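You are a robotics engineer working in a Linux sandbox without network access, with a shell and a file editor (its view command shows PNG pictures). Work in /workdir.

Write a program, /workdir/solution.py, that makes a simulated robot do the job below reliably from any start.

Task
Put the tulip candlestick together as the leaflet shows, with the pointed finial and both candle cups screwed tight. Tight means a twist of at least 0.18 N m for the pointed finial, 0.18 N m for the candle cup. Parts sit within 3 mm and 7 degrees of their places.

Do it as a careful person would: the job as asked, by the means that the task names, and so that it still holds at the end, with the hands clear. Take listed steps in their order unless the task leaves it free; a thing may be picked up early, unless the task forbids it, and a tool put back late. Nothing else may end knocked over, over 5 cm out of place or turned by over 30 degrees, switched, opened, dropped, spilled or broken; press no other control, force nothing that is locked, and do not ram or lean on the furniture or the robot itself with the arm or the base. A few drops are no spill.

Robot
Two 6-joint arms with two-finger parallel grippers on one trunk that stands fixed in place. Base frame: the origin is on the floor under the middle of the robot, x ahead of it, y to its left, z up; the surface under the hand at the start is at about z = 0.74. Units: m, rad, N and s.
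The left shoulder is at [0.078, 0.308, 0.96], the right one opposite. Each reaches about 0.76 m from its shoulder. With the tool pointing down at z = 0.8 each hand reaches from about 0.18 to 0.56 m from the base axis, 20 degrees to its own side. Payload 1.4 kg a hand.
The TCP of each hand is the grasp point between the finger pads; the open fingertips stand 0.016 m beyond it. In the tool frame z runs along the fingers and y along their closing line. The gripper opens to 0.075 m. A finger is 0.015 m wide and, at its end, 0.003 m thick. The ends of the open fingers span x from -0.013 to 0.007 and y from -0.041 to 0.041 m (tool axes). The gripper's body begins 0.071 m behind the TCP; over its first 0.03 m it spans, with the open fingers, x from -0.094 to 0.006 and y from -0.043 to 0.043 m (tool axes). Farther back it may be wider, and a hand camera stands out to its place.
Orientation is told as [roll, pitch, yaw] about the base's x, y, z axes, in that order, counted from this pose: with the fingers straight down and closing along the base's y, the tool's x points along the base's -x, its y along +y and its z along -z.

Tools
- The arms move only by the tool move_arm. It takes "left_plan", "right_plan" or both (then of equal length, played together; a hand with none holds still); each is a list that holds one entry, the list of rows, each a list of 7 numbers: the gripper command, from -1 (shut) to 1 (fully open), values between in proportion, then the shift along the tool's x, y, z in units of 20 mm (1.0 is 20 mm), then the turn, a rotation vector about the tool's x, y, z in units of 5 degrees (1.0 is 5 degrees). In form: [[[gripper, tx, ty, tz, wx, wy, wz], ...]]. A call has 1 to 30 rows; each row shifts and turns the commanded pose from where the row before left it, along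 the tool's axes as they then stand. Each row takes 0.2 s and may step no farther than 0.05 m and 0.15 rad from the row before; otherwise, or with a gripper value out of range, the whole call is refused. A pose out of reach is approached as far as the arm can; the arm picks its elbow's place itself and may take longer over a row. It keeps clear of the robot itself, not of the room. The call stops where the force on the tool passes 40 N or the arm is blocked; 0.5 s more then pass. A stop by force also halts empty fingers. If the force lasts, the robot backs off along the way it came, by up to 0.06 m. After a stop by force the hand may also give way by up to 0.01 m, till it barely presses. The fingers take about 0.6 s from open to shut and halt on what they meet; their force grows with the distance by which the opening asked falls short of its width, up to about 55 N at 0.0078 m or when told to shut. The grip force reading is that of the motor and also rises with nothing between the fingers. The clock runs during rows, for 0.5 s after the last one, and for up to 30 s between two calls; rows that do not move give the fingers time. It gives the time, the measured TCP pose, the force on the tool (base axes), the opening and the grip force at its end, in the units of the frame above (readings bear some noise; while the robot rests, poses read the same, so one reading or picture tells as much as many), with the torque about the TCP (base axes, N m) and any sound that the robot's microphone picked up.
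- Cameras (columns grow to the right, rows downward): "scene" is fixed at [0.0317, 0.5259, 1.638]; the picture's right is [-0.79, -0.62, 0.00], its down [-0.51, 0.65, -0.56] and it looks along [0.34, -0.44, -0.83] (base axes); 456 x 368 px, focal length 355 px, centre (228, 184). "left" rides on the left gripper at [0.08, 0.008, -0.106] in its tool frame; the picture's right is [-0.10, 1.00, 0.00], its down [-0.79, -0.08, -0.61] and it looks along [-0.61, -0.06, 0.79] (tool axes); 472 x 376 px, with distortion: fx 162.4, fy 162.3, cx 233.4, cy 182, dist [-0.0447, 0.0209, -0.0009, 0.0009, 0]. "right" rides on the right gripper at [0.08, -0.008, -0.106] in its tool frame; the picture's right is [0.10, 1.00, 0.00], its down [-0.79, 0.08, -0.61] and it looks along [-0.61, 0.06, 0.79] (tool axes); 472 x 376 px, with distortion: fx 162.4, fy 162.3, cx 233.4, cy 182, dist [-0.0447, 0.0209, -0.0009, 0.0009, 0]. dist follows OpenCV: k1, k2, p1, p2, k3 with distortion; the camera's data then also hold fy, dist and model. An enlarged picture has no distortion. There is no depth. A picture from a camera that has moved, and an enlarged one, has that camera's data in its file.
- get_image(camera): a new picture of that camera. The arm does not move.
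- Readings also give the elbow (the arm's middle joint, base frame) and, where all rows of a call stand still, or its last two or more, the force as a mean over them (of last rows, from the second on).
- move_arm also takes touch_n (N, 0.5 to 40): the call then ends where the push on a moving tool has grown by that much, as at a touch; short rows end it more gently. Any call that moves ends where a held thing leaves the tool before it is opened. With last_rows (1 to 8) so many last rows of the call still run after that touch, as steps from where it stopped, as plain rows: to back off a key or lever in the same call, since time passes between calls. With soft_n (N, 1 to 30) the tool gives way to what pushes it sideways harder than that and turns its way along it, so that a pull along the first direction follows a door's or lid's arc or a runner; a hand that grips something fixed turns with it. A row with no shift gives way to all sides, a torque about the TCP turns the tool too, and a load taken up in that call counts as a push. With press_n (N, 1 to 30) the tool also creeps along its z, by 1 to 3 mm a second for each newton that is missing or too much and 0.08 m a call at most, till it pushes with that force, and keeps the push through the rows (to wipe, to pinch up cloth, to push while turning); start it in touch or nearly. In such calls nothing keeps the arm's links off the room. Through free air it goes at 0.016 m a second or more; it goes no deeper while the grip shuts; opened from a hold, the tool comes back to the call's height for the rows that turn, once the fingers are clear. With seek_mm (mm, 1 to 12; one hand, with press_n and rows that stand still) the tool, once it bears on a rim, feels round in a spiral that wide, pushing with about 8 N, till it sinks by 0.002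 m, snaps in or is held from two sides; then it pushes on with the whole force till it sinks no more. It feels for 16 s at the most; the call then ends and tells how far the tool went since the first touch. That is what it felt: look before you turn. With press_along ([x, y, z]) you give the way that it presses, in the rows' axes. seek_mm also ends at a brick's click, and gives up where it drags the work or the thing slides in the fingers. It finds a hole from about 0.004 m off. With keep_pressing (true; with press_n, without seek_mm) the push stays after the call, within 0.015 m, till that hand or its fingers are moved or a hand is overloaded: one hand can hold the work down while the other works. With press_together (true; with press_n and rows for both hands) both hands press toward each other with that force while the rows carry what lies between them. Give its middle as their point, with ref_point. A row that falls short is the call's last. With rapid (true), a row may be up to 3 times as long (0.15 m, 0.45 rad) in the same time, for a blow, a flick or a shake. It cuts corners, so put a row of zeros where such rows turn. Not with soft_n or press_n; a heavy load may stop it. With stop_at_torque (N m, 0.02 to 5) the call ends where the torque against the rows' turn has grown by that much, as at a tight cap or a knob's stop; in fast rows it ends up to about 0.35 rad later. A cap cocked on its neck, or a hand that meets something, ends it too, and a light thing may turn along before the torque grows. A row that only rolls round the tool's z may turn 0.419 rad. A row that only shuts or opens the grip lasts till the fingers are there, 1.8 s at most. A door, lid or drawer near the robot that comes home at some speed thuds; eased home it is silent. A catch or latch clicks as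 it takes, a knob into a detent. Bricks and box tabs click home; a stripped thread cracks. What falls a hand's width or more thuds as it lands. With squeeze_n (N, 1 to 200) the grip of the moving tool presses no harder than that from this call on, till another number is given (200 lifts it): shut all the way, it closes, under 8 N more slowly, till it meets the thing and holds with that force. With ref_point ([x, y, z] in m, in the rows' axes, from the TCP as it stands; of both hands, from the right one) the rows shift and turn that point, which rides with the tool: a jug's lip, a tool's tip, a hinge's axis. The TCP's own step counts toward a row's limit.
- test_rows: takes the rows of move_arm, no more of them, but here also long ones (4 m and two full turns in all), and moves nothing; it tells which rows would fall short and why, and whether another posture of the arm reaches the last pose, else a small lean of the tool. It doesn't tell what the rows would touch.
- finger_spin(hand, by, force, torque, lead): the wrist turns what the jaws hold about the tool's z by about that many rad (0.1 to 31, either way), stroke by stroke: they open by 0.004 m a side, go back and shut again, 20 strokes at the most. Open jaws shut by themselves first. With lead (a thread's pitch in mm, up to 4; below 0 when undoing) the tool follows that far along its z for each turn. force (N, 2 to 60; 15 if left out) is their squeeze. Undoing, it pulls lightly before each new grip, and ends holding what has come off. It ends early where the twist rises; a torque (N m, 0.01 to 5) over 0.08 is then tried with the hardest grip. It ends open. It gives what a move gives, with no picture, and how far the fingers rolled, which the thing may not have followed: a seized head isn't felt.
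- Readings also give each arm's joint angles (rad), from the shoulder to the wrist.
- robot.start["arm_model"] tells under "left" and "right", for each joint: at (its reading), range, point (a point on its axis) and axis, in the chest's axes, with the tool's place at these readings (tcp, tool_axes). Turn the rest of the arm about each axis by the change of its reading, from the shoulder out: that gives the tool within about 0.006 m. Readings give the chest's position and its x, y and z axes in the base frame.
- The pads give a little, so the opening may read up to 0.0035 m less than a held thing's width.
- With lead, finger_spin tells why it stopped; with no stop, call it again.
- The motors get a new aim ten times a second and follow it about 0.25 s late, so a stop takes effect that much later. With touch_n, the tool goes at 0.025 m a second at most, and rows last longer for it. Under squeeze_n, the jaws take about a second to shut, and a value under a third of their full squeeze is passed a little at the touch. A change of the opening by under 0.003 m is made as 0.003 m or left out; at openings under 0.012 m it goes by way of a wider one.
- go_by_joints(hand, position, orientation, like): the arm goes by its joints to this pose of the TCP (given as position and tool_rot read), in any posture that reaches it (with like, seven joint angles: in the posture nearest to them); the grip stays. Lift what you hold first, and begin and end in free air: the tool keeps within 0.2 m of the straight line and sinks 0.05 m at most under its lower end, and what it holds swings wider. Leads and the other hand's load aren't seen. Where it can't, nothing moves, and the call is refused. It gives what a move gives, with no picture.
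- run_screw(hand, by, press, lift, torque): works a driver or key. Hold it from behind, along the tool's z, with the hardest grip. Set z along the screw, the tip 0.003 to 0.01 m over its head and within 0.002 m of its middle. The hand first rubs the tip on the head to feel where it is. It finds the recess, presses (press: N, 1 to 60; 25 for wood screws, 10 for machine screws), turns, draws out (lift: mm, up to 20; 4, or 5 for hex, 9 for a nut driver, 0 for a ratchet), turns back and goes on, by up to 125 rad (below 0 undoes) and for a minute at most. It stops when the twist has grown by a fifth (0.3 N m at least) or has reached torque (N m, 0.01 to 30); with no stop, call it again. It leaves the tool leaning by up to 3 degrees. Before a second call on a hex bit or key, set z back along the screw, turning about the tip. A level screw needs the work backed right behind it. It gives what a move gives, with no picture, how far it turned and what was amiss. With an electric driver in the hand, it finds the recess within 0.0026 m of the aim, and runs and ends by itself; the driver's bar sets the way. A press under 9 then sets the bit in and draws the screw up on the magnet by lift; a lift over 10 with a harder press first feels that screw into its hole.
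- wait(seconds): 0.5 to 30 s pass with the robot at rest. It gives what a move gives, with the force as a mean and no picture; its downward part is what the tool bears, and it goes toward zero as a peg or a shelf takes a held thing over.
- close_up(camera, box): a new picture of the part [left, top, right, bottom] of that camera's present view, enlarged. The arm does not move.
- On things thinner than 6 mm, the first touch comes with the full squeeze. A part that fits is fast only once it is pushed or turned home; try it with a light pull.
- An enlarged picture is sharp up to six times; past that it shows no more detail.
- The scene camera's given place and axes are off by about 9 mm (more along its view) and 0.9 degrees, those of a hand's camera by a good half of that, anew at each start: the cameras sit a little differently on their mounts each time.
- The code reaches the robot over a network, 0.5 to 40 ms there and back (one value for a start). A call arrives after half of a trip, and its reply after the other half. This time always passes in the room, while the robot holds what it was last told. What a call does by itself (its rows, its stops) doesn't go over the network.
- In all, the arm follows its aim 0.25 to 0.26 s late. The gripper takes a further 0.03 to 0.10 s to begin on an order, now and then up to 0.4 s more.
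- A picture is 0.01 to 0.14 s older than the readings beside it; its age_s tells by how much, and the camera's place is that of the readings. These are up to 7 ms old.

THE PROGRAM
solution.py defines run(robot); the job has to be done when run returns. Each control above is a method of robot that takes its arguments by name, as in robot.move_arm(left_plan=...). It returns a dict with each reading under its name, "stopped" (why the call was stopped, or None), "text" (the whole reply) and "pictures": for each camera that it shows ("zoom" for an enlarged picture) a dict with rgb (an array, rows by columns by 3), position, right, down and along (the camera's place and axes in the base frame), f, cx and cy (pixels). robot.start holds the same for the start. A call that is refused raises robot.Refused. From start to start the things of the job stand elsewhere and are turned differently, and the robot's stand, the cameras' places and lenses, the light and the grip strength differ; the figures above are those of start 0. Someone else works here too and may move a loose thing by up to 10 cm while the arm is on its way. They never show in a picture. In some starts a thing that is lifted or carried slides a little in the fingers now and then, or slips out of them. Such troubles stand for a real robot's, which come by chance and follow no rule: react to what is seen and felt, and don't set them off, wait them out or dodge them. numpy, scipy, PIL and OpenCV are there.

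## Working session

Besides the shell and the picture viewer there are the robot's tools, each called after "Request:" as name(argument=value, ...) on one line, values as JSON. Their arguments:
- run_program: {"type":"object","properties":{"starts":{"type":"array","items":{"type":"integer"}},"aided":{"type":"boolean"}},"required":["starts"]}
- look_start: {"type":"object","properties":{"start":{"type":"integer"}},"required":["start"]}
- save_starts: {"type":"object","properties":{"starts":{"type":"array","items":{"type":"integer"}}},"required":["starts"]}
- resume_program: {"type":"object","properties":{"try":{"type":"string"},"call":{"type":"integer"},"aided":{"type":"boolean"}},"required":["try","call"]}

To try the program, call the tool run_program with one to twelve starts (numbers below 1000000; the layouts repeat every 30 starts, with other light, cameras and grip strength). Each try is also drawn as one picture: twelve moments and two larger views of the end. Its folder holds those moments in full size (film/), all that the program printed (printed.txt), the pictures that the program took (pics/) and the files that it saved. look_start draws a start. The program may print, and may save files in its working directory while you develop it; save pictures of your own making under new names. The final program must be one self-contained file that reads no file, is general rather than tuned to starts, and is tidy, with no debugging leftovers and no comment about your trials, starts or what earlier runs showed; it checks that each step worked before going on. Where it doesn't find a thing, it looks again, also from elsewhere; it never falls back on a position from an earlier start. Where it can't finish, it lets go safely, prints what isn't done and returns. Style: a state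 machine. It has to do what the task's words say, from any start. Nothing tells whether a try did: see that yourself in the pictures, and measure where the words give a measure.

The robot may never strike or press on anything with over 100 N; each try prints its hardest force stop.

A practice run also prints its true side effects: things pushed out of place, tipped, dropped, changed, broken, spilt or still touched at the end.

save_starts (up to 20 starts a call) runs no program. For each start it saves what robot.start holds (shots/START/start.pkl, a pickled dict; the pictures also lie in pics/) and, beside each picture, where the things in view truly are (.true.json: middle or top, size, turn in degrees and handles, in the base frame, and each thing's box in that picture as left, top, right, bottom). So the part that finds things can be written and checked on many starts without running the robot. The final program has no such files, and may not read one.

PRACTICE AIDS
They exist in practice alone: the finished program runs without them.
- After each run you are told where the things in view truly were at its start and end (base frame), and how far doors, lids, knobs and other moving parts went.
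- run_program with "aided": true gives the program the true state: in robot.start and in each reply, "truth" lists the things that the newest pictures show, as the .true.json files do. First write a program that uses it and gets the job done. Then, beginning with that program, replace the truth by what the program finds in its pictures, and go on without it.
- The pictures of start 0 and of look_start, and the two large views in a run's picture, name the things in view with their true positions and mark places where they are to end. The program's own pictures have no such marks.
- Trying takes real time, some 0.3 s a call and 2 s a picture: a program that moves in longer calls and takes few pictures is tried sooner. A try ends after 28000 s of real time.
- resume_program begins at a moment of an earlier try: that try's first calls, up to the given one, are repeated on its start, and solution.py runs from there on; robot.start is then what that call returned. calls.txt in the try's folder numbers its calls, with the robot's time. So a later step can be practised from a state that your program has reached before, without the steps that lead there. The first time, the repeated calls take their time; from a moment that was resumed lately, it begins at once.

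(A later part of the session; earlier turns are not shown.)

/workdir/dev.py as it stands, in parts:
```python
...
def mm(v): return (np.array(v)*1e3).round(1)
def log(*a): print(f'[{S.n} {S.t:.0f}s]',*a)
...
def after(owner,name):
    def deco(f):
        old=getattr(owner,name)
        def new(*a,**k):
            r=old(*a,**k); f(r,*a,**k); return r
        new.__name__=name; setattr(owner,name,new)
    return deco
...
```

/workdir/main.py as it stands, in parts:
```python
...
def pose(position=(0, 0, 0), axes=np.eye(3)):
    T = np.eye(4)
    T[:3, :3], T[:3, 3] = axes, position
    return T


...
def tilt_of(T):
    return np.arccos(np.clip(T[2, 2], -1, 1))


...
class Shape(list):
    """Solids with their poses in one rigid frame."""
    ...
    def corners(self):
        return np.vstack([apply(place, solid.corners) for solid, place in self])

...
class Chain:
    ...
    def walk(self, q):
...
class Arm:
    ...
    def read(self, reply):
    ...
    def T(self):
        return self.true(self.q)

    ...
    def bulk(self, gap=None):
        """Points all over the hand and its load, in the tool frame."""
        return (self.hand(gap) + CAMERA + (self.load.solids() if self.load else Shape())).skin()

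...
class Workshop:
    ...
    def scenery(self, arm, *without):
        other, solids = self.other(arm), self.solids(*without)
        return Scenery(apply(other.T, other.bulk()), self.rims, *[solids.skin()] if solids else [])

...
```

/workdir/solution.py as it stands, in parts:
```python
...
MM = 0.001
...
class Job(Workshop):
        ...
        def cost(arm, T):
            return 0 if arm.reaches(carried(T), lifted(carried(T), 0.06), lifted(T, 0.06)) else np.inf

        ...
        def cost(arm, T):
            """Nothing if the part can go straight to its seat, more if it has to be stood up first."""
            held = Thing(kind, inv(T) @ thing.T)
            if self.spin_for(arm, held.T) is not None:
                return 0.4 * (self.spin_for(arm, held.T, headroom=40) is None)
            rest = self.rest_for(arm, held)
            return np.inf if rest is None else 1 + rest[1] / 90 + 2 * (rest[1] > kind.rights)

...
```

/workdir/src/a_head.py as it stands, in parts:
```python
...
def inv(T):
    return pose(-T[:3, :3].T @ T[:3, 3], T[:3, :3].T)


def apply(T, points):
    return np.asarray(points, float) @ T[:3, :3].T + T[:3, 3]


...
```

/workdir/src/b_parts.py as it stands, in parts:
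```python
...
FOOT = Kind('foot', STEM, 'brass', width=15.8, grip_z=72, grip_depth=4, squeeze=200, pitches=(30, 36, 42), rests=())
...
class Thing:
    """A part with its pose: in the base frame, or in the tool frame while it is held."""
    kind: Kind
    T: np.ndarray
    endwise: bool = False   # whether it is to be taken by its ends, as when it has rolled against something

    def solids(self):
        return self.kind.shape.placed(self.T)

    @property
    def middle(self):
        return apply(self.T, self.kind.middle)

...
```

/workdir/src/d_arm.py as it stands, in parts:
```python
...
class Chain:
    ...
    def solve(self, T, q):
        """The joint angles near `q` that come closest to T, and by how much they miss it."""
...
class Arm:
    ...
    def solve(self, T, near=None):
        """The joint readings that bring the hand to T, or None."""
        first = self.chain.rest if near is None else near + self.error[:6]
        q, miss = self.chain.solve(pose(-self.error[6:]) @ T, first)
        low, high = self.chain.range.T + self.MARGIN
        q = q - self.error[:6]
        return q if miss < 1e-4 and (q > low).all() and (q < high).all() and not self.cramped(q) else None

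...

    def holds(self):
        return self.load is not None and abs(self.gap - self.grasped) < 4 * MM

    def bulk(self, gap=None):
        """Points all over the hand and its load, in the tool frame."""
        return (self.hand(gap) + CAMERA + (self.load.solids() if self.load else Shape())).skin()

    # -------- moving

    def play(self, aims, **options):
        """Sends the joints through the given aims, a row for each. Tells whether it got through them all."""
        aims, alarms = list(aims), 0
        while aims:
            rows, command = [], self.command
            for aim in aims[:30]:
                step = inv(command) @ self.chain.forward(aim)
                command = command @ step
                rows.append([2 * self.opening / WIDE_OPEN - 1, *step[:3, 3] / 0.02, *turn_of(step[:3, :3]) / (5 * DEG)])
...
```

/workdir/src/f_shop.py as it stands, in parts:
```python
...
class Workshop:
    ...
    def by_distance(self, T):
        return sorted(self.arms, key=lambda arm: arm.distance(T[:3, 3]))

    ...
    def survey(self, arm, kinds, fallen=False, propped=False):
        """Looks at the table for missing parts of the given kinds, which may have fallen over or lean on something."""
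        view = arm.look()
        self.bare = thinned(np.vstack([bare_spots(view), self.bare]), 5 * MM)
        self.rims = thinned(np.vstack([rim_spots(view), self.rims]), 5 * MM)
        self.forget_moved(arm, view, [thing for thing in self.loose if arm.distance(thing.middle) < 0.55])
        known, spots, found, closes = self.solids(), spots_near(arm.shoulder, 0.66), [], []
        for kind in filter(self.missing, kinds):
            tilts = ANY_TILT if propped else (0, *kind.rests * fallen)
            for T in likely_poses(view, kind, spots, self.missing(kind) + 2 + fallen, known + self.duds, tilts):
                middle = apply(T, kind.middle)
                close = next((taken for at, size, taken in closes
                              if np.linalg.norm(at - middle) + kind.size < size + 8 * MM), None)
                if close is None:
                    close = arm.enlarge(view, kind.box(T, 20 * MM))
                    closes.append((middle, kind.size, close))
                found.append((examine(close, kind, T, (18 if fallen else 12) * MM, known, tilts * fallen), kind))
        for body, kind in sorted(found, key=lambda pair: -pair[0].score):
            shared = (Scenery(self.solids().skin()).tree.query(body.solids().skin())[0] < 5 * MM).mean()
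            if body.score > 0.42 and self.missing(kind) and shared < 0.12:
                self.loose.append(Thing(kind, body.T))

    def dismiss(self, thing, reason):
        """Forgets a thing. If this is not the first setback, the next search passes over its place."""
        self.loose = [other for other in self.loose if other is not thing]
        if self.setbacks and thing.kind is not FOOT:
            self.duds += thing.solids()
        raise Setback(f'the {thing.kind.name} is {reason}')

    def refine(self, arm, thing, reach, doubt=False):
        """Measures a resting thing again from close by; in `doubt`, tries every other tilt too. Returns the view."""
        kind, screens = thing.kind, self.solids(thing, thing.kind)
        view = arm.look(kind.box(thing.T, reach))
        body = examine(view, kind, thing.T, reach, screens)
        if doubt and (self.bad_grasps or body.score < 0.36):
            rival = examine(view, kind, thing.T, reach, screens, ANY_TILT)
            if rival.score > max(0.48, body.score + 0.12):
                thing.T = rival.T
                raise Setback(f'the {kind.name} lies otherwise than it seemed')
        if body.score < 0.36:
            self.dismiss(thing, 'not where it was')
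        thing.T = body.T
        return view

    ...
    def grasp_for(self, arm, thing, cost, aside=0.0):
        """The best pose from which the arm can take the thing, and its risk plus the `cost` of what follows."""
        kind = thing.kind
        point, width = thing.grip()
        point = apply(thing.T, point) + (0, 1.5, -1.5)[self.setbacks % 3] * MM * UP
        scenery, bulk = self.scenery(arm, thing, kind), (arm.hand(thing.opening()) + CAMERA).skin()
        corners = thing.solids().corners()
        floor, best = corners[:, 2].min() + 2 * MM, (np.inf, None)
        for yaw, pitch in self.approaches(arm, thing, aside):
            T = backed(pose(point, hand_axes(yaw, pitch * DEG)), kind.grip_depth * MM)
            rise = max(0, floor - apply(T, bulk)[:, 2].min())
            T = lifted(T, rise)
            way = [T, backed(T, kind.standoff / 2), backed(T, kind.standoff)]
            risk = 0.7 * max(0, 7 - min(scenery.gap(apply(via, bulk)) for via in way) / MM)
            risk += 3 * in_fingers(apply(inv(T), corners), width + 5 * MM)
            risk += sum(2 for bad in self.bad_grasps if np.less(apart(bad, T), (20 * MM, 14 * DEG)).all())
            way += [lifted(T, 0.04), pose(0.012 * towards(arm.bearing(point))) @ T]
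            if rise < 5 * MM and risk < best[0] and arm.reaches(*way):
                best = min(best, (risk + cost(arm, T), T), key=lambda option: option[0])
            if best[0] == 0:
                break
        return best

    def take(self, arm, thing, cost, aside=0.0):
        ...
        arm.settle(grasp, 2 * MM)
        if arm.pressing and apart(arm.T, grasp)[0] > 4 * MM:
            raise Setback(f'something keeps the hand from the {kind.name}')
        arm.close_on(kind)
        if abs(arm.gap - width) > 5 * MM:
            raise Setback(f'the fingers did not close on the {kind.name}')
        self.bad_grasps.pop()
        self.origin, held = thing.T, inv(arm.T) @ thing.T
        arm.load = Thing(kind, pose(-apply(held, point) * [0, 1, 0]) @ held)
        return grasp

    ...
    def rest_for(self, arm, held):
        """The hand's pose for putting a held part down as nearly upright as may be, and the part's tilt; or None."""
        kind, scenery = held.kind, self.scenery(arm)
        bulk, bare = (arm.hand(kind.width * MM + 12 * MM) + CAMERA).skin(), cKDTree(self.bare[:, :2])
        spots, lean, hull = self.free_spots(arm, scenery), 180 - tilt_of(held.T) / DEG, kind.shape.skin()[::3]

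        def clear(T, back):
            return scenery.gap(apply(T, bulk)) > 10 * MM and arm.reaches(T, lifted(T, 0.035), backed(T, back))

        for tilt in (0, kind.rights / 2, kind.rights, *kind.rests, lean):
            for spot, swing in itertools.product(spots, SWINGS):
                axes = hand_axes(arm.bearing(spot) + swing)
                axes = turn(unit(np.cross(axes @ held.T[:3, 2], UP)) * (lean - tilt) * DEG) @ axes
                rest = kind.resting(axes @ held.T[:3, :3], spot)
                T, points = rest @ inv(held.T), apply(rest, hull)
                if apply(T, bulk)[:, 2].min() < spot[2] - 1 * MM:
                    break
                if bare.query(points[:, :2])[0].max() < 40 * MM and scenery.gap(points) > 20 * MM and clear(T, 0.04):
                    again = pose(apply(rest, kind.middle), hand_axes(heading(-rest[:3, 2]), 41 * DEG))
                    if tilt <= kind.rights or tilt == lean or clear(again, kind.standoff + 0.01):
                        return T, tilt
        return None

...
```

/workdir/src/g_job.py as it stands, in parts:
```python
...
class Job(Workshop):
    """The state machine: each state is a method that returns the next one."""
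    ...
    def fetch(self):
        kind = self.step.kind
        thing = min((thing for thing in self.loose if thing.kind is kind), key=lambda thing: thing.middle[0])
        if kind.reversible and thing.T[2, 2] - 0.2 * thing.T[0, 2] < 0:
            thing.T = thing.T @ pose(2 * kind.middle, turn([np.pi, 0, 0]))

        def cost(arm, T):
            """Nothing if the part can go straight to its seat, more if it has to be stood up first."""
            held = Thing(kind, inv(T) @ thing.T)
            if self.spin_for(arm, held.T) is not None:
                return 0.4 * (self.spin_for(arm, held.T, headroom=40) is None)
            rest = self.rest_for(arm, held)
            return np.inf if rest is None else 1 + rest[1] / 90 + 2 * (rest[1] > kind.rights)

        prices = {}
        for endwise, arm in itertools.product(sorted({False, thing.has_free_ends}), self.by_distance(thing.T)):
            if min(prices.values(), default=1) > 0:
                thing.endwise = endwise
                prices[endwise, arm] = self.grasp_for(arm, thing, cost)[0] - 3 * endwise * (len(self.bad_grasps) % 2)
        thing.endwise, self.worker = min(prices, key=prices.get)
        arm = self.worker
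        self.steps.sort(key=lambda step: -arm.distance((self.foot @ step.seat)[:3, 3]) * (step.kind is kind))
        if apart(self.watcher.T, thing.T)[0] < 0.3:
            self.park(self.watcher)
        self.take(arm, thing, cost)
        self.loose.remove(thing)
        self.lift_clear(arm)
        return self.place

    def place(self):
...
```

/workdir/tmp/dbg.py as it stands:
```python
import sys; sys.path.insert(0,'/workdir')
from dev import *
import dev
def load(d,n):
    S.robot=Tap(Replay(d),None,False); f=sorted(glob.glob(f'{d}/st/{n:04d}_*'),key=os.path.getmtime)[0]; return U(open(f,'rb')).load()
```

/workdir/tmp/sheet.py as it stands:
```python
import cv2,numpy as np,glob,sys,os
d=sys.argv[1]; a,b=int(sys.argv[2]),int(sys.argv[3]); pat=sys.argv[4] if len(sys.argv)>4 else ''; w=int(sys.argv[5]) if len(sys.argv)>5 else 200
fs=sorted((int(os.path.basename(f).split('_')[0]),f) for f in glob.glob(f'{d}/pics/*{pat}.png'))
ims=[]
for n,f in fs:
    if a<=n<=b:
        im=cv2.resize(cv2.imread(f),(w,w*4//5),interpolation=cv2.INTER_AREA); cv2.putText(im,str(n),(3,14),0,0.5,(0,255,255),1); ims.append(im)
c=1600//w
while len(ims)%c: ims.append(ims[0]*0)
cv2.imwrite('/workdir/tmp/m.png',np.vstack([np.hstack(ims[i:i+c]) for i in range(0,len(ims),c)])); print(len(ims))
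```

```bash
cd /workdir && python3 - <<'E'
def sub(p,a,b,n=1):
    s=open(p).read(); assert s.count(a)>=1,(p,a); open(p,'w').write(s.replace(a,b) if n==0 else s.replace(a,b,n))
sub('src/b_parts.py',"""    endwise: bool = False   # whether""","""    unproven: bool = False  # whether a search has turned it up, and no close look has borne that out yet
    endwise: bool = False   # whether""")
p='src/f_shop.py'
sub(p,"self.loose.append(Thing(kind, body.T))","self.loose.append(Thing(kind, body.T, unproven=fallen))")
sub(p,'''Forgets a thing. If this is not the first setback, the next search passes over its place.''','''Forgets a thing. If it may have been a false find, the next search passes over its place.''')
sub(p,"if self.setbacks and thing.kind is not FOOT:\n            self.duds","if thing.unproven:\n            self.duds")
sub(p,"""        thing.T = body.T
        return view""","""        thing.T, thing.unproven = body.T, False
        return view""")
p='src/g_job.py'; s=open(p).read(); a=s.index("        prices = {}"); b=s.index("        self.steps.sort(key=lambda step: -arm")
s=s[:a]+"""        prices, ends = {}, thing.has_free_ends
        ways = [ends] if self.bad_grasps and self.setbacks % 2 else sorted({False, ends})
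        for thing.endwise, arm in itertools.product(ways, self.by_distance(thing.T)):
            prices[thing.endwise, arm] = self.grasp_for(arm, thing, cost)[0]
            if not all(prices.values()):
                break
        thing.endwise, arm = min(prices, key=prices.get)
        self.worker = arm
"""+s[b:]
open(p,'w').write(s)
E
./build.sh; cat >> hooks.py <<'E'
Job.duds=property(lambda j: j.__dict__.setdefault('_duds',Shape()), lambda j,v: j.__dict__.__setitem__('_duds',v))
@after(Job,'grasp_for')
def _(r,j,a,thing,*x):
    if r[0]>0: log('  price',a.side,thing.kind.name,'endwise'*thing.endwise,f'{r[0]:.1f}', r[1] is not None and f'pitch {180-np.degrees(tilt_of(r[1])):.0f}')
E
echo '{"patience":12,"real":6000}' > conf.json; grep -E "== fetch finial" runs/040_start77/log.txt | head -3;  python3 dev.py runs/040_start77 521 526 | cut -c1-150;  grep -E "== fetch candle real" runs/040_start81/log.txt | tr '\n' ' '; grep -E "SETBACK" runs/040_start81/log.txt | tail -16 | cut -c1-210
```

```text
[470 396s] == fetch finial real 610
[521 456s] == fetch finial real 705
[556 496s] == fetch finial real 779
[521 0s] == fetch finial real 0
[521 0s]   price left finial  5.5 pitch 15
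[521 0s]   price right finial  inf False
Traceback (most recent call last):
  File "/workdir/dev.py", line 112, in go
    try: S.job.run()
         ~~~~~~~~~^^
  File "/workdir/main.py", line 1644, in run
    state = self.attempt(state)
  File "/workdir/main.py", line 1649, in attempt
    return action()
  File "/workdir/dev.py", line 96, in new
    return old(self)
  File "/workdir/main.py", line 1776, in fetch
    prices[thing.endwise, arm] = self.grasp_for(arm, thing, cost)[0]
                                 ~~~~~~~~~~~~~~^^^^^^^^^^^^^^^^^^
  File "/workdir/dev.py", line 85, in new
    r=old(*a,**k); f(r,*a,**k); return r
                   ~^^^^^^^^^^
  File "/workdir/hooks.py", line 78, in _
    if r[0]>0: log('  price',a.side,thing.kind.name,'endwise'*thing.endwise,f'{r[0]:.1f}', r[1] is not None and f'pitch {180-np.degrees(tilt_of(r[1]))
                                                    ~~~~~~~~~^~~~~~~~~~~~~~
TypeError: can't multiply sequence by non-int of type 'numpy.bool'
[521 0s] END real 1
[1069 1104s] == fetch candle real 2381 [1192 1227s] == fetch candle real 2583 [1248 1284s] == fetch candle real 2685 [1315 1349s] == fetch candle real 2794 [1361 1392s] == fetch candle real 2874 [1451 1482s] == fetch candle real 2995 [1464 1501s] == fetch candle real 3018 [1480 1530s] == fetch candle real 3046 [1500 1562s] == fetch candle real 3091 [1622 1685s] == fetch candle real 3240 [1635 1701s] == fetch candle real 3258 [1654 1730s] == fetch candle real 3299 [1719 1799s] == fetch candle real 3391 [1736 1822s] == fetch candle real 3417 [1804 1893s] == fetch candle real 3504 [1863 1953s] == fetch candle real 3578 [1092 1130s] SETBACK injected drop candle [('candle', [450, 6, 749], 90), ('candle', [432, -314, 778], 0)]
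[1196 1235s] SETBACK the candle is not where it was [('candle', [450, 6, 749], 90), ('candle', [432, -314, 778], 0)]
[1252 1291s] SETBACK the candle is not where it was [('candle', [450, 6, 749], 90), ('candle', [432, -314, 778], 0)]
[1366 1402s] SETBACK the candle is not where it was [('candle', [450, 6, 749], 90), ('candle', [355, 97, 907], 0)]
[1451 1482s] SETBACK the left arm has no free way [('candle', [450, 6, 749], 90), ('candle', [355, 97, 907], 0)]
[1465 1509s] SETBACK the right arm was stopped: stopped in row 16 (right hand): the arm was blocked; the commanded pose is now the measured one [('candle', [450, 6, 749], 90), ('candle', [355, 97, 907], 0)]
[1485 1542s] SETBACK the right arm was stopped: stopped in row 3 (right hand): the arm was blocked (forearm on something outside); the commanded pose is now the measured one [('candle', [450, 6, 749], 90), ('ca
[1512 1583s] SETBACK the candle is not where it was [('candle', [450, 6, 749], 90), ('candle', [353, 98, 907], 0)]
[1622 1685s] SETBACK the candle is out of reach [('candle', [450, 6, 749], 90), ('candle', [353, 98, 907], 0)]
[1639 1710s] SETBACK the candle lies otherwise than it seemed [('candle', [450, 6, 749], 90), ('candle', [353, 98, 907], 0)]
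[1658 1737s] SETBACK the candle is not where it was [('candle', [450, 6, 749], 90), ('candle', [353, 98, 907], 0)]
[1723 1806s] SETBACK the candle lies otherwise than it seemed [('candle', [450, 6, 749], 90), ('candle', [353, 98, 907], 0)]
[1740 1830s] SETBACK the candle lies otherwise than it seemed [('candle', [450, 6, 749], 90), ('candle', [353, 98, 907], 0)]
[1818 1910s] SETBACK the candle is not where it was [('candle', [450, 6, 749], 90), ('candle', [353, 98, 907], 0)]
[1875 1970s] SETBACK the candle is not where it was [('candle', [450, 6, 749], 90), ('candle', [353, 98, 907], 0)]
[1875 1970s] SETBACK the right arm has no free way [('candle', [450, 6, 749], 90), ('candle', [353, 98, 907], 0)]
```

```bash
cd /workdir && sed -i "s/'endwise'\*thing.endwise/'endwise'*int(thing.endwise)/" hooks.py && python3 dev.py runs/040_start77 521 526 | cut -c1-150; awk -F'[][ ]' '$2>=1440 && $2<=1512' runs/040_start81/log.txt | grep -vE "watch|review|creep|real" | cut -c1-200
```

```text
[521 0s] == fetch finial real 0
[521 0s]   price left finial  5.5 pitch 15
[521 0s]   price right finial  inf False
[521 0s]   price left finial endwise 1.2 pitch 25
[521 0s]   price right finial endwise 7.5 pitch 25
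[521 0s]   price left finial endwise 1.2 pitch 25
[525 462s]   exam finial [345.5 182.5 751.6] tilt 84 sup 0.78 score 0.83 n 142 err[-3.6  4.8 -1.2] tilt84
[525 462s]   price left finial endwise 1.2 pitch 25
replay ended: stop
[1441 1474s]   exam candle [ 602.7 -110.9  754.2] tilt 91 sup 0.33 score 0.18 n 191 err[ 154.  -148.8    4.8] tilt90
[1442 1474s]   exam candle [ 633.5 -114.3  748.8] tilt 89 sup 0.34 score 0.23 n 172 err[ 183.9 -152.3    0.4] tilt90
[1443 1474s]   exam candle [ 615.5 -170.5  754.7] tilt 89 sup 0.35 score 0.18 n 197 err[ 164.3 -144.5    6.1] tilt90
[1443 1474s] loose [('shade', 541, -305), ('shade', 538, -194)]
[1449 1482s]   exam candle [ 564.8 -124.7  749.5] tilt 93 sup 0.31 score 0.19 n 224 err[ 146.7 -132.    -1.1] tilt90
[1450 1482s]   exam candle [ 269.5 -352.3  758.2] tilt 85 sup 0.49 score 0.48 n 225 err[-180.  -326.4   11.9] tilt90
[1451 1482s]   exam candle [421.7  -2.2 748. ] tilt 92 sup 0.31 score 0.25 n 197 err[-4.5 13.2 -2.3] tilt90
[1451 1482s] loose [('shade', 541, -305), ('shade', 538, -194), ('candle', 269, -352)]
[1451 1482s] SETBACK the left arm has no free way [('candle', [450, 6, 749], 90), ('candle', [355, 97, 907], 0)]
[1465 1509s] TEXT the right forearm leant on something, up to 17 N | stops so far: 1 | stopped in row 16 (right hand): the arm was blocked; the commanded pose is now the measured one
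[1465 1509s] SETBACK the right arm was stopped: stopped in row 16 (right hand): the arm was blocked; the commanded pose is now the measured one [('candle', [450, 6, 749], 90), ('candle', [355, 97, 907
[1466 1510s] TEXT stops so far: 1
[1467 1514s] TEXT stops so far: 1
[1468 1515s] TEXT stops so far: 1
[1469 1516s] TEXT stops so far: 1
[1470 1519s] TEXT stops so far: 1
[1471 1520s] TEXT stops so far: 1
[1472 1521s] TEXT stops so far: 1
[1473 1524s] TEXT stops so far: 1
[1474 1525s] TEXT stops so far: 1
[1475 1529s] TEXT stops so far: 1
[1476 1530s] TEXT stops so far: 1
[1481 1537s] TEXT the right forearm leant on something, up to 17 N | stops so far: 1
[1482 1538s] TEXT the right forearm leant on something, up to 17 N | stops so far: 1
[1484 1538s]   exam candle [ 271.9 -356.5  764.5] tilt 80 sup 0.42 score 0.41 n 213 err[-178.7 -331.    21.2] tilt90
[1484 1538s]   exam candle [ 270.  -273.6  775.3] tilt 93 sup 0.47 score 0.47 n 222 err[-179.  -311.5   24.8] tilt90
[1485 1542s] TEXT the right forearm leant on something, up to 31 N | hardest press of base, trunk or arm so far: 31 N | stops so far: 2 | stopped in row 3 (right hand): the arm was blocked (forearm on
[1485 1542s] SETBACK the right arm was stopped: stopped in row 3 (right hand): the arm was blocked (forearm on something outside); the commanded pose is now the measured one [('candle', [450, 6, 749],
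[1486 1545s] TEXT hardest press of base, trunk or arm so far: 31 N | stops so far: 2
[1487 1546s] TEXT hardest press of base, trunk or arm so far: 31 N | stops so far: 2
[1488 1547s] TEXT hardest press of base, trunk or arm so far: 31 N | stops so far: 2
[1489 1551s] TEXT hardest press of base, trunk or arm so far: 31 N | stops so far: 2
[1490 1552s] TEXT hardest press of base, trunk or arm so far: 31 N | stops so far: 2
[1491 1553s] TEXT hardest press of base, trunk or arm so far: 31 N | stops so far: 2
[1492 1554s] TEXT hardest press of base, trunk or arm so far: 31 N | stops so far: 2
[1493 1557s] TEXT hardest press of base, trunk or arm so far: 31 N | stops so far: 2
[1494 1558s] TEXT hardest press of base, trunk or arm so far: 31 N | stops so far: 2
[1495 1561s] TEXT hardest press of base, trunk or arm so far: 31 N | stops so far: 2
[1496 1562s] TEXT hardest press of base, trunk or arm so far: 31 N | stops so far: 2
[1501 1572s] TEXT hardest press of base, trunk or arm so far: 31 N | stops so far: 2
[1502 1573s] TEXT hardest press of base, trunk or arm so far: 31 N | stops so far: 2
[1504 1573s]   exam candle [ 269.6 -362.2  764.6] tilt 83 sup 0.45 score 0.47 n 222 err[-181.7 -336.4   19.4] tilt90
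[1504 1573s]   exam candle [ 269.2 -332.5  809.1] tilt 164 sup 0.35 score 0.35 n 197 err[-181.7 -329.9   29.3] tilt90
[1505 1577s] TEXT hardest press of base, trunk or arm so far: 31 N | stops so far: 2
[1506 1578s] TEXT hardest press of base, trunk or arm so far: 31 N | stops so far: 2
[1507 1579s] TEXT hardest press of base, trunk or arm so far: 31 N | stops so far: 2
[1508 1580s] TEXT hardest press of base, trunk or arm so far: 31 N | stops so far: 2
[1509 1582s] TEXT hardest press of base, trunk or arm so far: 31 N | stops so far: 2
[1510 1583s] TEXT hardest press of base, trunk or arm so far: 31 N | stops so far: 2
[1512 1583s]   exam candle [ 273.5 -345.9  764.5] tilt 84 sup 0.18 score 0.04 n 219 err[-178.6 -320.2   19.2] tilt90
[1512 1583s] SETBACK the candle is not where it was [('candle', [450, 6, 749], 90), ('candle', [353, 98, 907], 0)]
```

```bash
cd /workdir && grep -n "^PALM\|^CAMERA\|^def fingers" -A4 src/a_head.py | cut -c1-160; cat > tmp/fa.py <<'E'
import sys; sys.path.insert(0,'/workdir/tmp')
from dbg import *
d='runs/040_start81'; j=load(d,1464); a=j.arms[1]
f=open(d+'/rec.pkl','rb'); pickle.load(f); n=0
while n<1486:
    name,kw,r=pickle.load(f)
    if isinstance(r,str): continue
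    n+=1
    if n in(1465,1481,1485):
        a.read(r); T,ax,pts=a.chain.walk(a.q+a.error[:6]); pts=pts+a.error[6:]
        print(n,'q',np.degrees(a.q).round(),'tcp',mm(a.T[:3,3]),'z',a.T[:3,2]*100); print(mm(pts)); print('in tool',mm(apply(inv(a.T),pts[2:])))
        line=np.vstack([np.linspace(p,q,10) for p,q in zip(pts[2:],pts[3:])]); sc=j.scenery(a); print('gap',sc.tree.query(line)[0].round(3).min())
E
python3 tmp/fa.py
```

```text
293:PALM = Shape.of(Block(list(itertools.product((-94, 12), (-55, 55), (-66, -200))), spacing=6))
294:CAMERA = Shape.of(Block(list(itertools.product((55, 105), (-32, 32), (-88, -135))), spacing=10))
295-
296-
297:def fingers(gap):
298-    return FINGERS[0].placed(pose([0, gap / 2, 0])) + FINGERS[1].placed(pose([0, -gap / 2, 0]))
299-
300-
301-def in_fingers(points, gap):
1465 q [ 36.  25. 126.  54. 118. -46.] tcp [ 270.3 -269.4  833.3] z [ -1.3 -56.3 -82.6]
[[  52.9 -303.4  920.4]
 [  68.9 -291.4  961.3]
 [ 159.2 -224.1 1200. ]
 [ 296.  -122.2 1014.2]
 [ 302.3 -117.6  930.6]
 [ 272.6 -159.2  916.7]]
in tool [[ 170.9  112.8 -326.9]
 [ -20.1  -22.4 -232.7]
 [ -71.   -28.8 -166.3]
 [ -44.     0.1 -131. ]]
gap 0.059
1481 q [ 36.  24. 126.  54. 118. -46.] tcp [ 273.7 -266.8  835.2] z [  0.1 -55.6 -83.1]
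[[  52.9 -303.4  920.4]
 [  68.9 -291.4  961.3]
 [ 157.5 -225.1 1200.9]
 [ 296.3 -121.2 1017.6]
 [ 303.8 -115.8  934.2]
 [ 274.4 -157.3  919.5]]
in tool [[ 171.1  112.4 -327.2]
 [ -19.9  -22.5 -232.6]
 [ -71.   -28.8 -166.3]
 [ -44.     0.1 -131. ]]
gap 0.06
1485 q [ 36.  26. 128.  50. 122. -46.] tcp [ 277.3 -277.7  827.5] z [  4.1 -59.9 -80. ]
[[  52.9 -303.4  920.4]
 [  69.  -291.6  961.3]
 [ 164.2 -221.7 1197.3]
 [ 293.6 -126.5 1002.9]
 [ 301.  -121.2  919.4]
 [ 272.9 -164.   905.9]]
in tool [[ 179.    95.6 -334. ]
 [ -16.5  -25.4 -230.1]
 [ -70.8  -29.  -166.3]
 [ -44.     0.1 -131. ]]
gap 0.057
```

```bash
cd /workdir && python3 - <<'E'
def sub(p,a,b,n=1):
    s=open(p).read(); assert s.count(a)>=1,(p,a); open(p,'w').write(s.replace(a,b) if n==0 else s.replace(a,b,n))
sub('src/d_arm.py',"""    # -------- moving

    def play""",'''    def links(self, T):
        """Points along the middle of the forearm and the wrist, with the hand at T, which has to be within reach."""
        joints = self.chain.walk(self.solve(T) + self.error[:6])[2][2:] + self.error[6:]
        return np.linspace(joints[:-1], joints[1:], 8).reshape(-1, 3)

    # -------- moving

    def play''')
sub('src/f_shop.py',"""                best = min(best, (risk + cost(arm, T), T)""","""                risk += 0.4 * max(0, 70 - scenery.tree.query(arm.links(T))[0].min() / MM)
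                best = min(best, (risk + cost(arm, T), T)""")
E
./build.sh; awk 'length>120' src/*.py; cp sol_dev.py solution.py; echo '{"patience":12,"real":6000,"until":4}' > conf.json; ls runs/040_start77/st | grep 0521; echo /workdir/runs/040_start77/st/0521_fetch.pkl > resume.txt; sed -n '519,523p' runs/040_start77/calls.txt
```

```text
0521_fetch.pkl
519 456.3 s close_up
520 456.8 s close_up
521 457.2 s close_up
522 461.0 s move_arm
523 462.1 s wait
```

Request:
resume_program(try="runs/040_start77", call=521, aided=true)

```text
start 77: the program ran to its end; ended at 1086 s after 520 calls; force stops 0; side effects: none; picture: runs/041_start77/film.png
truly, at the start (base frame, m): candlestick foot middle [0.487, 0.001, 0.8], turned -74.0 degrees; red glass ball middle [0.358, 0.424, 0.767], turned -103.0 degrees; brass collar middle [0.34, 0.347, 0.758], turned -103.0 degrees; candlestick arm middle [0.43, 0.226, 0.764], turned -13.0 degrees; drip dish middle [0.543, 0.381, 0.754], turned -103.0 degrees; short candle middle [0.393, -0.252, 0.778], turned -92.0 degrees; tulip shade middle [0.498, -0.256, 0.792], turned -92.0 degrees; drip dish middle [0.553, 0.293, 0.754], turned -103.0 degrees; short candle middle [0.389, -0.364, 0.778], turned -92.0 degrees; tulip shade middle [0.494, -0.368, 0.792], turned -92.0 degrees; pointed finial middle [0.423, 0.328, 0.768], turned -103.0 degrees; candle cup middle [0.303, -0.249, 0.766], turned -92.0 degrees; candle cup middle [0.299, -0.361, 0.766], turned -92.0 degrees; right candlestick tray middle [0.411, -0.309, 0.747], turned -92.0 degrees; left candlestick tray middle [0.45, 0.312, 0.747], turned -103.0 degrees; yellow t-shirt middle [0.451, -0.609, 0.773], its own corners (two of the hem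, then the upper outer ends) [[0.387, -0.604, 0.741], [0.425, -0.614, 0.741], [0.476, -0.702, 0.741], [0.401, -0.53, 0.741]], the middle of its top edge [0.548, -0.625, 0.741], 22% lying open
truly, at the end (base frame, m): candlestick foot middle [0.341, 0.015, 0.8], turned -81.0 degrees; red glass ball middle [0.342, 0.015, 0.789], turned -164.0 degrees; brass collar middle [0.342, 0.015, 0.822], turned -159.0 degrees; candlestick arm middle [0.342, 0.015, 0.852], turned -81.0 degrees; drip dish middle [0.543, 0.38, 0.754], turned -103.0 degrees; short candle middle [0.393, -0.252, 0.778], turned -92.0 degrees; tulip shade middle [0.498, -0.256, 0.792], turned -92.0 degrees; drip dish middle [0.553, 0.292, 0.754], turned -103.0 degrees; short candle middle [0.389, -0.364, 0.778], turned -92.0 degrees; tulip shade middle [0.494, -0.368, 0.792], turned -92.0 degrees; pointed finial middle [0.341, 0.015, 0.87], turned 40.0 degrees; candle cup middle [0.303, -0.249, 0.766], turned -92.0 degrees; candle cup middle [0.299, -0.361, 0.766], turned -92.0 degrees; right candlestick tray middle [0.411, -0.309, 0.747], turned -92.0 degrees; left candlestick tray middle [0.45, 0.311, 0.747], turned -103.0 degrees; yellow t-shirt middle [0.451, -0.609, 0.773], its own corners (two of the hem, then the upper outer ends) [[0.387, -0.604, 0.741], [0.425, -0.614, 0.741], [0.476, -0.702, 0.741], [0.401, -0.53, 0.741]], the middle of its top edge [0.548, -0.625, 0.741], 22% lying open
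Setback: the finial has to be taken anew
Setback: the finial is not where it was
Setback: the finial has to be taken anew
Setback: something keeps the hand from the finial
Setback: the finial has to be taken anew
Setback: the finial has to be taken anew
Setback: the left arm was stopped: stopped in row 5 (left hand): the h
Not done: drip dish, drip dish, candle cup, candle cup, candle, candle
[1041 1086s] END real 1427
```

```bash
cd /workdir && grep -E "SETBACK|took|price|== put_down|inhand" runs/041_start77/log.txt | cut -c1-150 | awk '!(/price/ && seen[$0]++)' | head -70
```

```text
[521 0s]   price left finial  5.5 pitch 15
[521 0s]   price right finial  inf False
[521 0s]   price left finial endwise 1.2 pitch 25
[521 0s]   price right finial endwise 7.5 pitch 25
[525 465s]   price left finial endwise 1.2 pitch 25
[537 476s] took finial gap 44.3 miss [0.6 0.1 0.6] pitch 25 load [-0.   2.   6.6] lean 85
[538 477s] SETBACK the finial has to be taken anew [('finial', [364, 173, 785], 87)]
[538 477s] == put_down finial real 34
[570 519s] SETBACK the finial is not where it was [('finial', [403, 371, 761], 129)]
[600 550s]   price left finial  4.0 pitch 35
[600 550s]   price right finial  inf False
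[605 560s]   price left finial  4.0 pitch 35
[624 579s] took finial gap 29.2 miss [0.2 1.2 2.5] pitch 35 load [-0.2 -0.   3.5] lean 93
[625 581s] SETBACK the finial has to be taken anew [('finial', [403, 372, 793], 128)]
[625 581s] == put_down finial real 284
[678 644s] SETBACK something keeps the hand from the finial [('finial', [404, 304, 761], 84)]
[745 710s]   price left finial endwise 1.2 pitch 12
[745 710s]   price right finial endwise inf False
[749 719s]   price left finial endwise 1.2 pitch 12
[763 736s] took finial gap 44.3 miss [-0.9  0.4  0.9] pitch 12 load [0.6 2.  3.4] lean 83
[764 738s] SETBACK the finial has to be taken anew [('finial', [397, 304, 790], 85)]
[764 738s] == put_down finial real 632
[799 779s]   price left finial  1.1 pitch 35
[814 795s] took finial gap 29.2 miss [-0.5  1.1  1.6] pitch 35 load [0.5 0.  4.4] lean 51
[815 796s] SETBACK the finial has to be taken anew [('finial', [405, 302, 790], 86)]
[815 796s] == put_down finial real 761
[817 796s]   inhand sup 0.65 [2.1 0.3 4.1] 9deg
[864 860s] took finial gap 28.9 miss [-2.  -0.   0.2] pitch 12 load [2.3 0.  7.3] lean 13
[865 861s] SETBACK the left arm was stopped: stopped in row 5 (left hand): the held thing left the tool; the commanded pose is now the measured one [(
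[914 915s] took finial gap 28.9 miss [0.2 1.1 1.6] pitch 12 load [-0.5 -0.   2.9] lean 12
```

```bash
cd /workdir && awk -F'[][ ]' '$2>=625 && $2<=680' runs/041_start77/log.txt | grep -vE "watch|review|real" | cut -c1-200; python3 tmp/sheet.py runs/041_start77 0 175 zoom 200; ls runs/041_start77/pics | head -3
```

```text
[625 581s] SETBACK the finial has to be taken anew [('finial', [403, 372, 793], 128)]
[639 598s]    creep False 0.3 0.2 1.4 | 0.6 0.5 0.6 | -0.6 0.0 -0.9 | 0.5 0.4 0.5 | -0.3 0.6 -0.2 | -0.4 0.3 1.3 | -0.3 0.0 1.3 | -0.3 -0.2 1.3 | -0.3 0.5 1.2 | -0.2 -0.1 1.2
[658 625s]   exam finial [399.5 287.4 757.9] tilt 86 sup 0.83 score 0.88 n 168 err[-5.2  5.4 -1.5] tilt84
[668 637s]    creep False -1.6 -2.0 -2.0 | 1.3 0.2 1.5 | 0.1 -0.5 0.6 | 0.8 0.7 1.1 | 0.9 1.5 1.8 | 0.7 1.3 1.7 | 0.7 1.4 1.7 | 0.3 1.2 1.6 | -0.0 1.0 1.3
[670 637s]   exam finial [399.2 286.4 758.2] tilt 85 sup 0.80 score 0.85 n 162 err[-5.3  4.3 -0.8] tilt84
[676 644s]    creep False 0.4 2.8 1.6 | 0.5 3.1 1.9 | 0.7 3.0 1.8 | 0.9 2.6 1.5 | 0.2 1.7 1.9 | 0.4 2.0 2.2
[678 644s]   exam finial [399.1 285.3 757.7] tilt 84 sup 0.80 score 0.85 n 161 err[-5.5  3.2 -1.2] tilt84
[678 644s]    settle l [0.5 7.  5.5] 0.5
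[678 644s] SETBACK something keeps the hand from the finial [('finial', [404, 304, 761], 84)]
1003_left.json
1003_left.png
1004_zoom.jsonTraceback (most recent call last):
  File "/workdir/tmp/sheet.py", line 10, in <module>
    cv2.imwrite('/workdir/tmp/m.png',np.vstack([np.hstack(ims[i:i+c]) for i in range(0,len(ims),c)])); print(len(ims))
                                     ~~~~~~~~~^^^^^^^^^^^^^^^^^^^^^^^^^^^^^^^^^^^^^^^^^^^^^^^^^^^^^^
    return _nx.concatenate(arrs, 0, dtype=dtype, casting=casting)
           ~~~~~~~~~~~~~~~^^^^^^^^^^^^^^^^^^^^^^^^^^^^^^^^^^^^^^^
ValueError: need at least one array to concatenate
```

View /workdir/tmp/m.png

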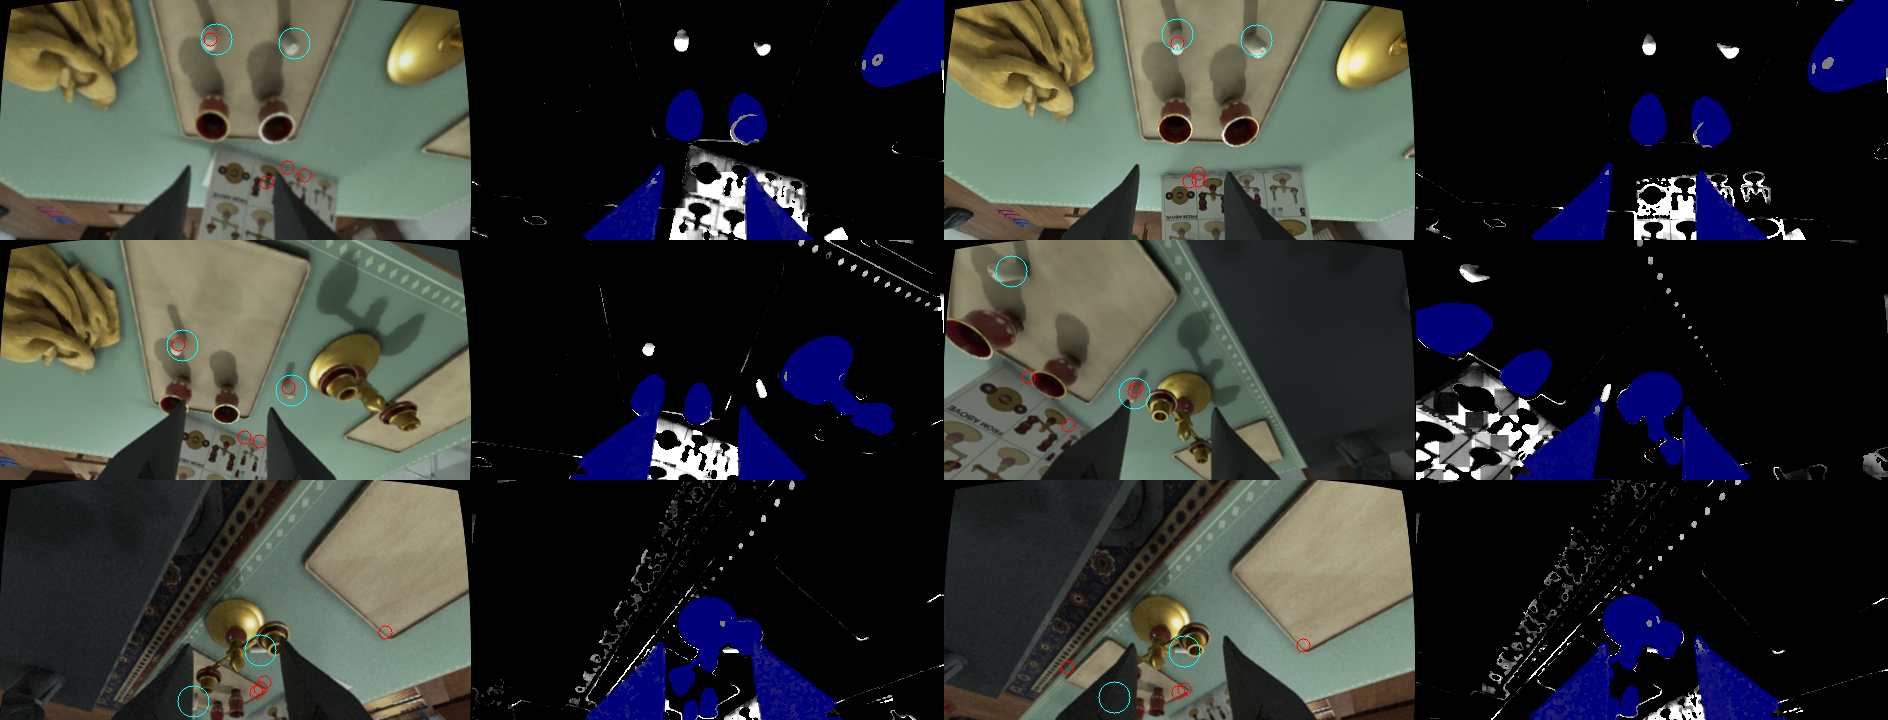

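```bash
cd /workdir && python3 - <<'E'
def sub(p,a,b,n=1):
    s=open(p).read(); assert s.count(a)>=1,(p,a); open(p,'w').write(s.replace(a,b) if n==0 else s.replace(a,b,n))
p='src/f_shop.py'
sub(p,"rise = max(0, floor - apply(T, bulk)[:, 2].min())","rise = max(0, (floors - apply(T, bulk)[:, 2]).max())")
sub(p,"""        floor, best = corners[:, 2].min() + 2 * MM, (np.inf, None)
""","""        floors = corners[:, 2].min() + 2 * MM + 0.04 * (-bulk[:, 2]).clip(0)  # more room farther back on the hand
        best = np.inf, None
""")
sub(p,"for tilt in (0, kind.rights / 2, kind.rights, *kind.rests, lean):","for tilt in (0, kind.rights / 2, kind.rights) * (not held.endwise) + (*kind.rests, lean):")
sub(p,"arm.load = Thing(kind, pose(-apply(held, point) * [0, 1, 0]) @ held)","arm.load = Thing(kind, pose(-apply(held, point) * [0, 1, 0]) @ held, endwise=thing.endwise)")
sub('src/g_job.py',"held = Thing(kind, inv(T) @ thing.T)","held = Thing(kind, inv(T) @ thing.T, endwise=thing.endwise)")
sub('src/b_parts.py',"whether it is to be taken by its ends","whether it is taken by its ends")
E
./build.sh; awk 'length>120' src/*.py; python3 dev.py runs/040_start77 521 523 | cut -c1-150; echo '{"patience":12,"real":6000,"until":10}' > conf.json; ls runs/040_start81/st | awk -F_ '$1>=1092 && $1<1130' | tr '\n' ' '; ls runs/040_start72/st | awk -F_ '$1>=1108 && $1<1140'| tr '\n' ' '; echo /workdir/runs/040_start81/st/1092_recover.pkl > resume.txt; sed -n '1091,1094p' runs/040_start81/calls.txt; grep DROPPED runs/040_start81/log.txt
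```

```text
[521 0s] == fetch finial real 0
[521 0s]   price left finial  5.5 pitch 15
[521 0s]   price right finial  inf False
[521 0s]   price left finial endwise 4.0 pitch 25
[521 0s]   price right finial endwise 7.5 pitch 25
[521 0s]   price left finial endwise 4.0 pitch 25
replay ended: stop
1092_recover.pkl 1100_review.pkl 1120_next_step.pkl 1120_search.pkl 1108_recover.pkl 1116_review.pkl 1136_next_step.pkl 1136_search.pkl 1091 1126.1 s wait
1092 1130.3 s move_arm
1093 1137.0 s move_arm
1094 1138.4 s move_arm
[287 225s] DROPPED collar carry at [385.7 101.  907.1]
[460 391s] DROPPED finial carry at [458.5 225.1 903.2]
[1092 1130s] DROPPED candle carry at [413.3  -0.4 963.8]
```

Request:
resume_program(try="runs/040_start81", call=1092, aided=true)

```text
start 81: the program ran to its end; ended at 1743 s after 516 calls; force stops 0; side effects: none; picture: runs/042_start81/film.png
truly, at the start (base frame, m): candlestick foot middle [0.573, 0.047, 0.8], turned -82.0 degrees; red glass ball middle [0.372, 0.433, 0.767], turned -81.0 degrees; brass collar middle [0.384, 0.354, 0.758], turned -81.0 degrees; candlestick arm middle [0.513, 0.276, 0.764], turned 9.0 degrees; drip dish middle [0.56, 0.462, 0.754], turned -81.0 degrees; short candle middle [0.433, -0.202, 0.778], turned -90.0 degrees; tulip shade middle [0.538, -0.203, 0.792], turned -90.0 degrees; drip dish middle [0.602, 0.384, 0.754], turned -81.0 degrees; short candle middle [0.432, -0.314, 0.778], turned -90.0 degrees; tulip shade middle [0.537, -0.314, 0.792], turned -90.0 degrees; pointed finial middle [0.468, 0.367, 0.768], turned -81.0 degrees; candle cup middle [0.343, -0.202, 0.766], turned -90.0 degrees; candle cup middle [0.342, -0.313, 0.766], turned -90.0 degrees; left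 candlestick tray middle [0.499, 0.363, 0.747], turned -81.0 degrees; right candlestick tray middle [0.453, -0.258, 0.747], turned -90.0 degrees
truly, at the end (base frame, m): candlestick foot middle [0.345, 0.013, 0.8], turned -96.0 degrees; red glass ball middle [0.345, 0.013, 0.789], turned -153.0 degrees; brass collar middle [0.345, 0.014, 0.822], turned -97.0 degrees; candlestick arm middle [0.345, 0.013, 0.852], turned -97.0 degrees; drip dish middle [0.335, -0.071, 0.856], turned -134.0 degrees; short candle middle [0.335, -0.072, 0.907], turned -21.0 degrees; tulip shade middle [0.538, -0.203, 0.792], turned -90.0 degrees; drip dish middle [0.356, 0.097, 0.856], turned -127.0 degrees; short candle middle [0.355, 0.098, 0.907], turned -35.0 degrees; tulip shade middle [0.537, -0.314, 0.792], turned -90.0 degrees; pointed finial middle [0.345, 0.013, 0.87], turned -26.0 degrees; candle cup middle [0.355, 0.097, 0.876], turned -65.0 degrees; candle cup middle [0.335, -0.072, 0.876], turned -57.0 degrees; right candlestick tray middle [0.453, -0.258, 0.747], turned -90.0 degrees; left candlestick tray middle [0.499, 0.363, 0.747], turned -81.0 degrees; yellow t-shirt middle [0.501, -0.559, 0.773], its own corners (two of the hem, then the upper outer ends) [[0.437, -0.554, 0.741], [0.475, -0.564, 0.741], [0.526, -0.652, 0.741], [0.451, -0.48, 0.741]], the middle of its top edge [0.598, -0.575, 0.741], 22% lying open
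Setback: something keeps the hand from the candle
Setback: something keeps the hand from the candle
Setback: the candle has to be taken anew
Setback: the candle has to be taken anew
Setback: the candle has to be taken anew
Setback: the candle is not where it was
Setback: the candle has to be taken anew
Not done: shade, shade.
[1608 1743s] END real 1646
```

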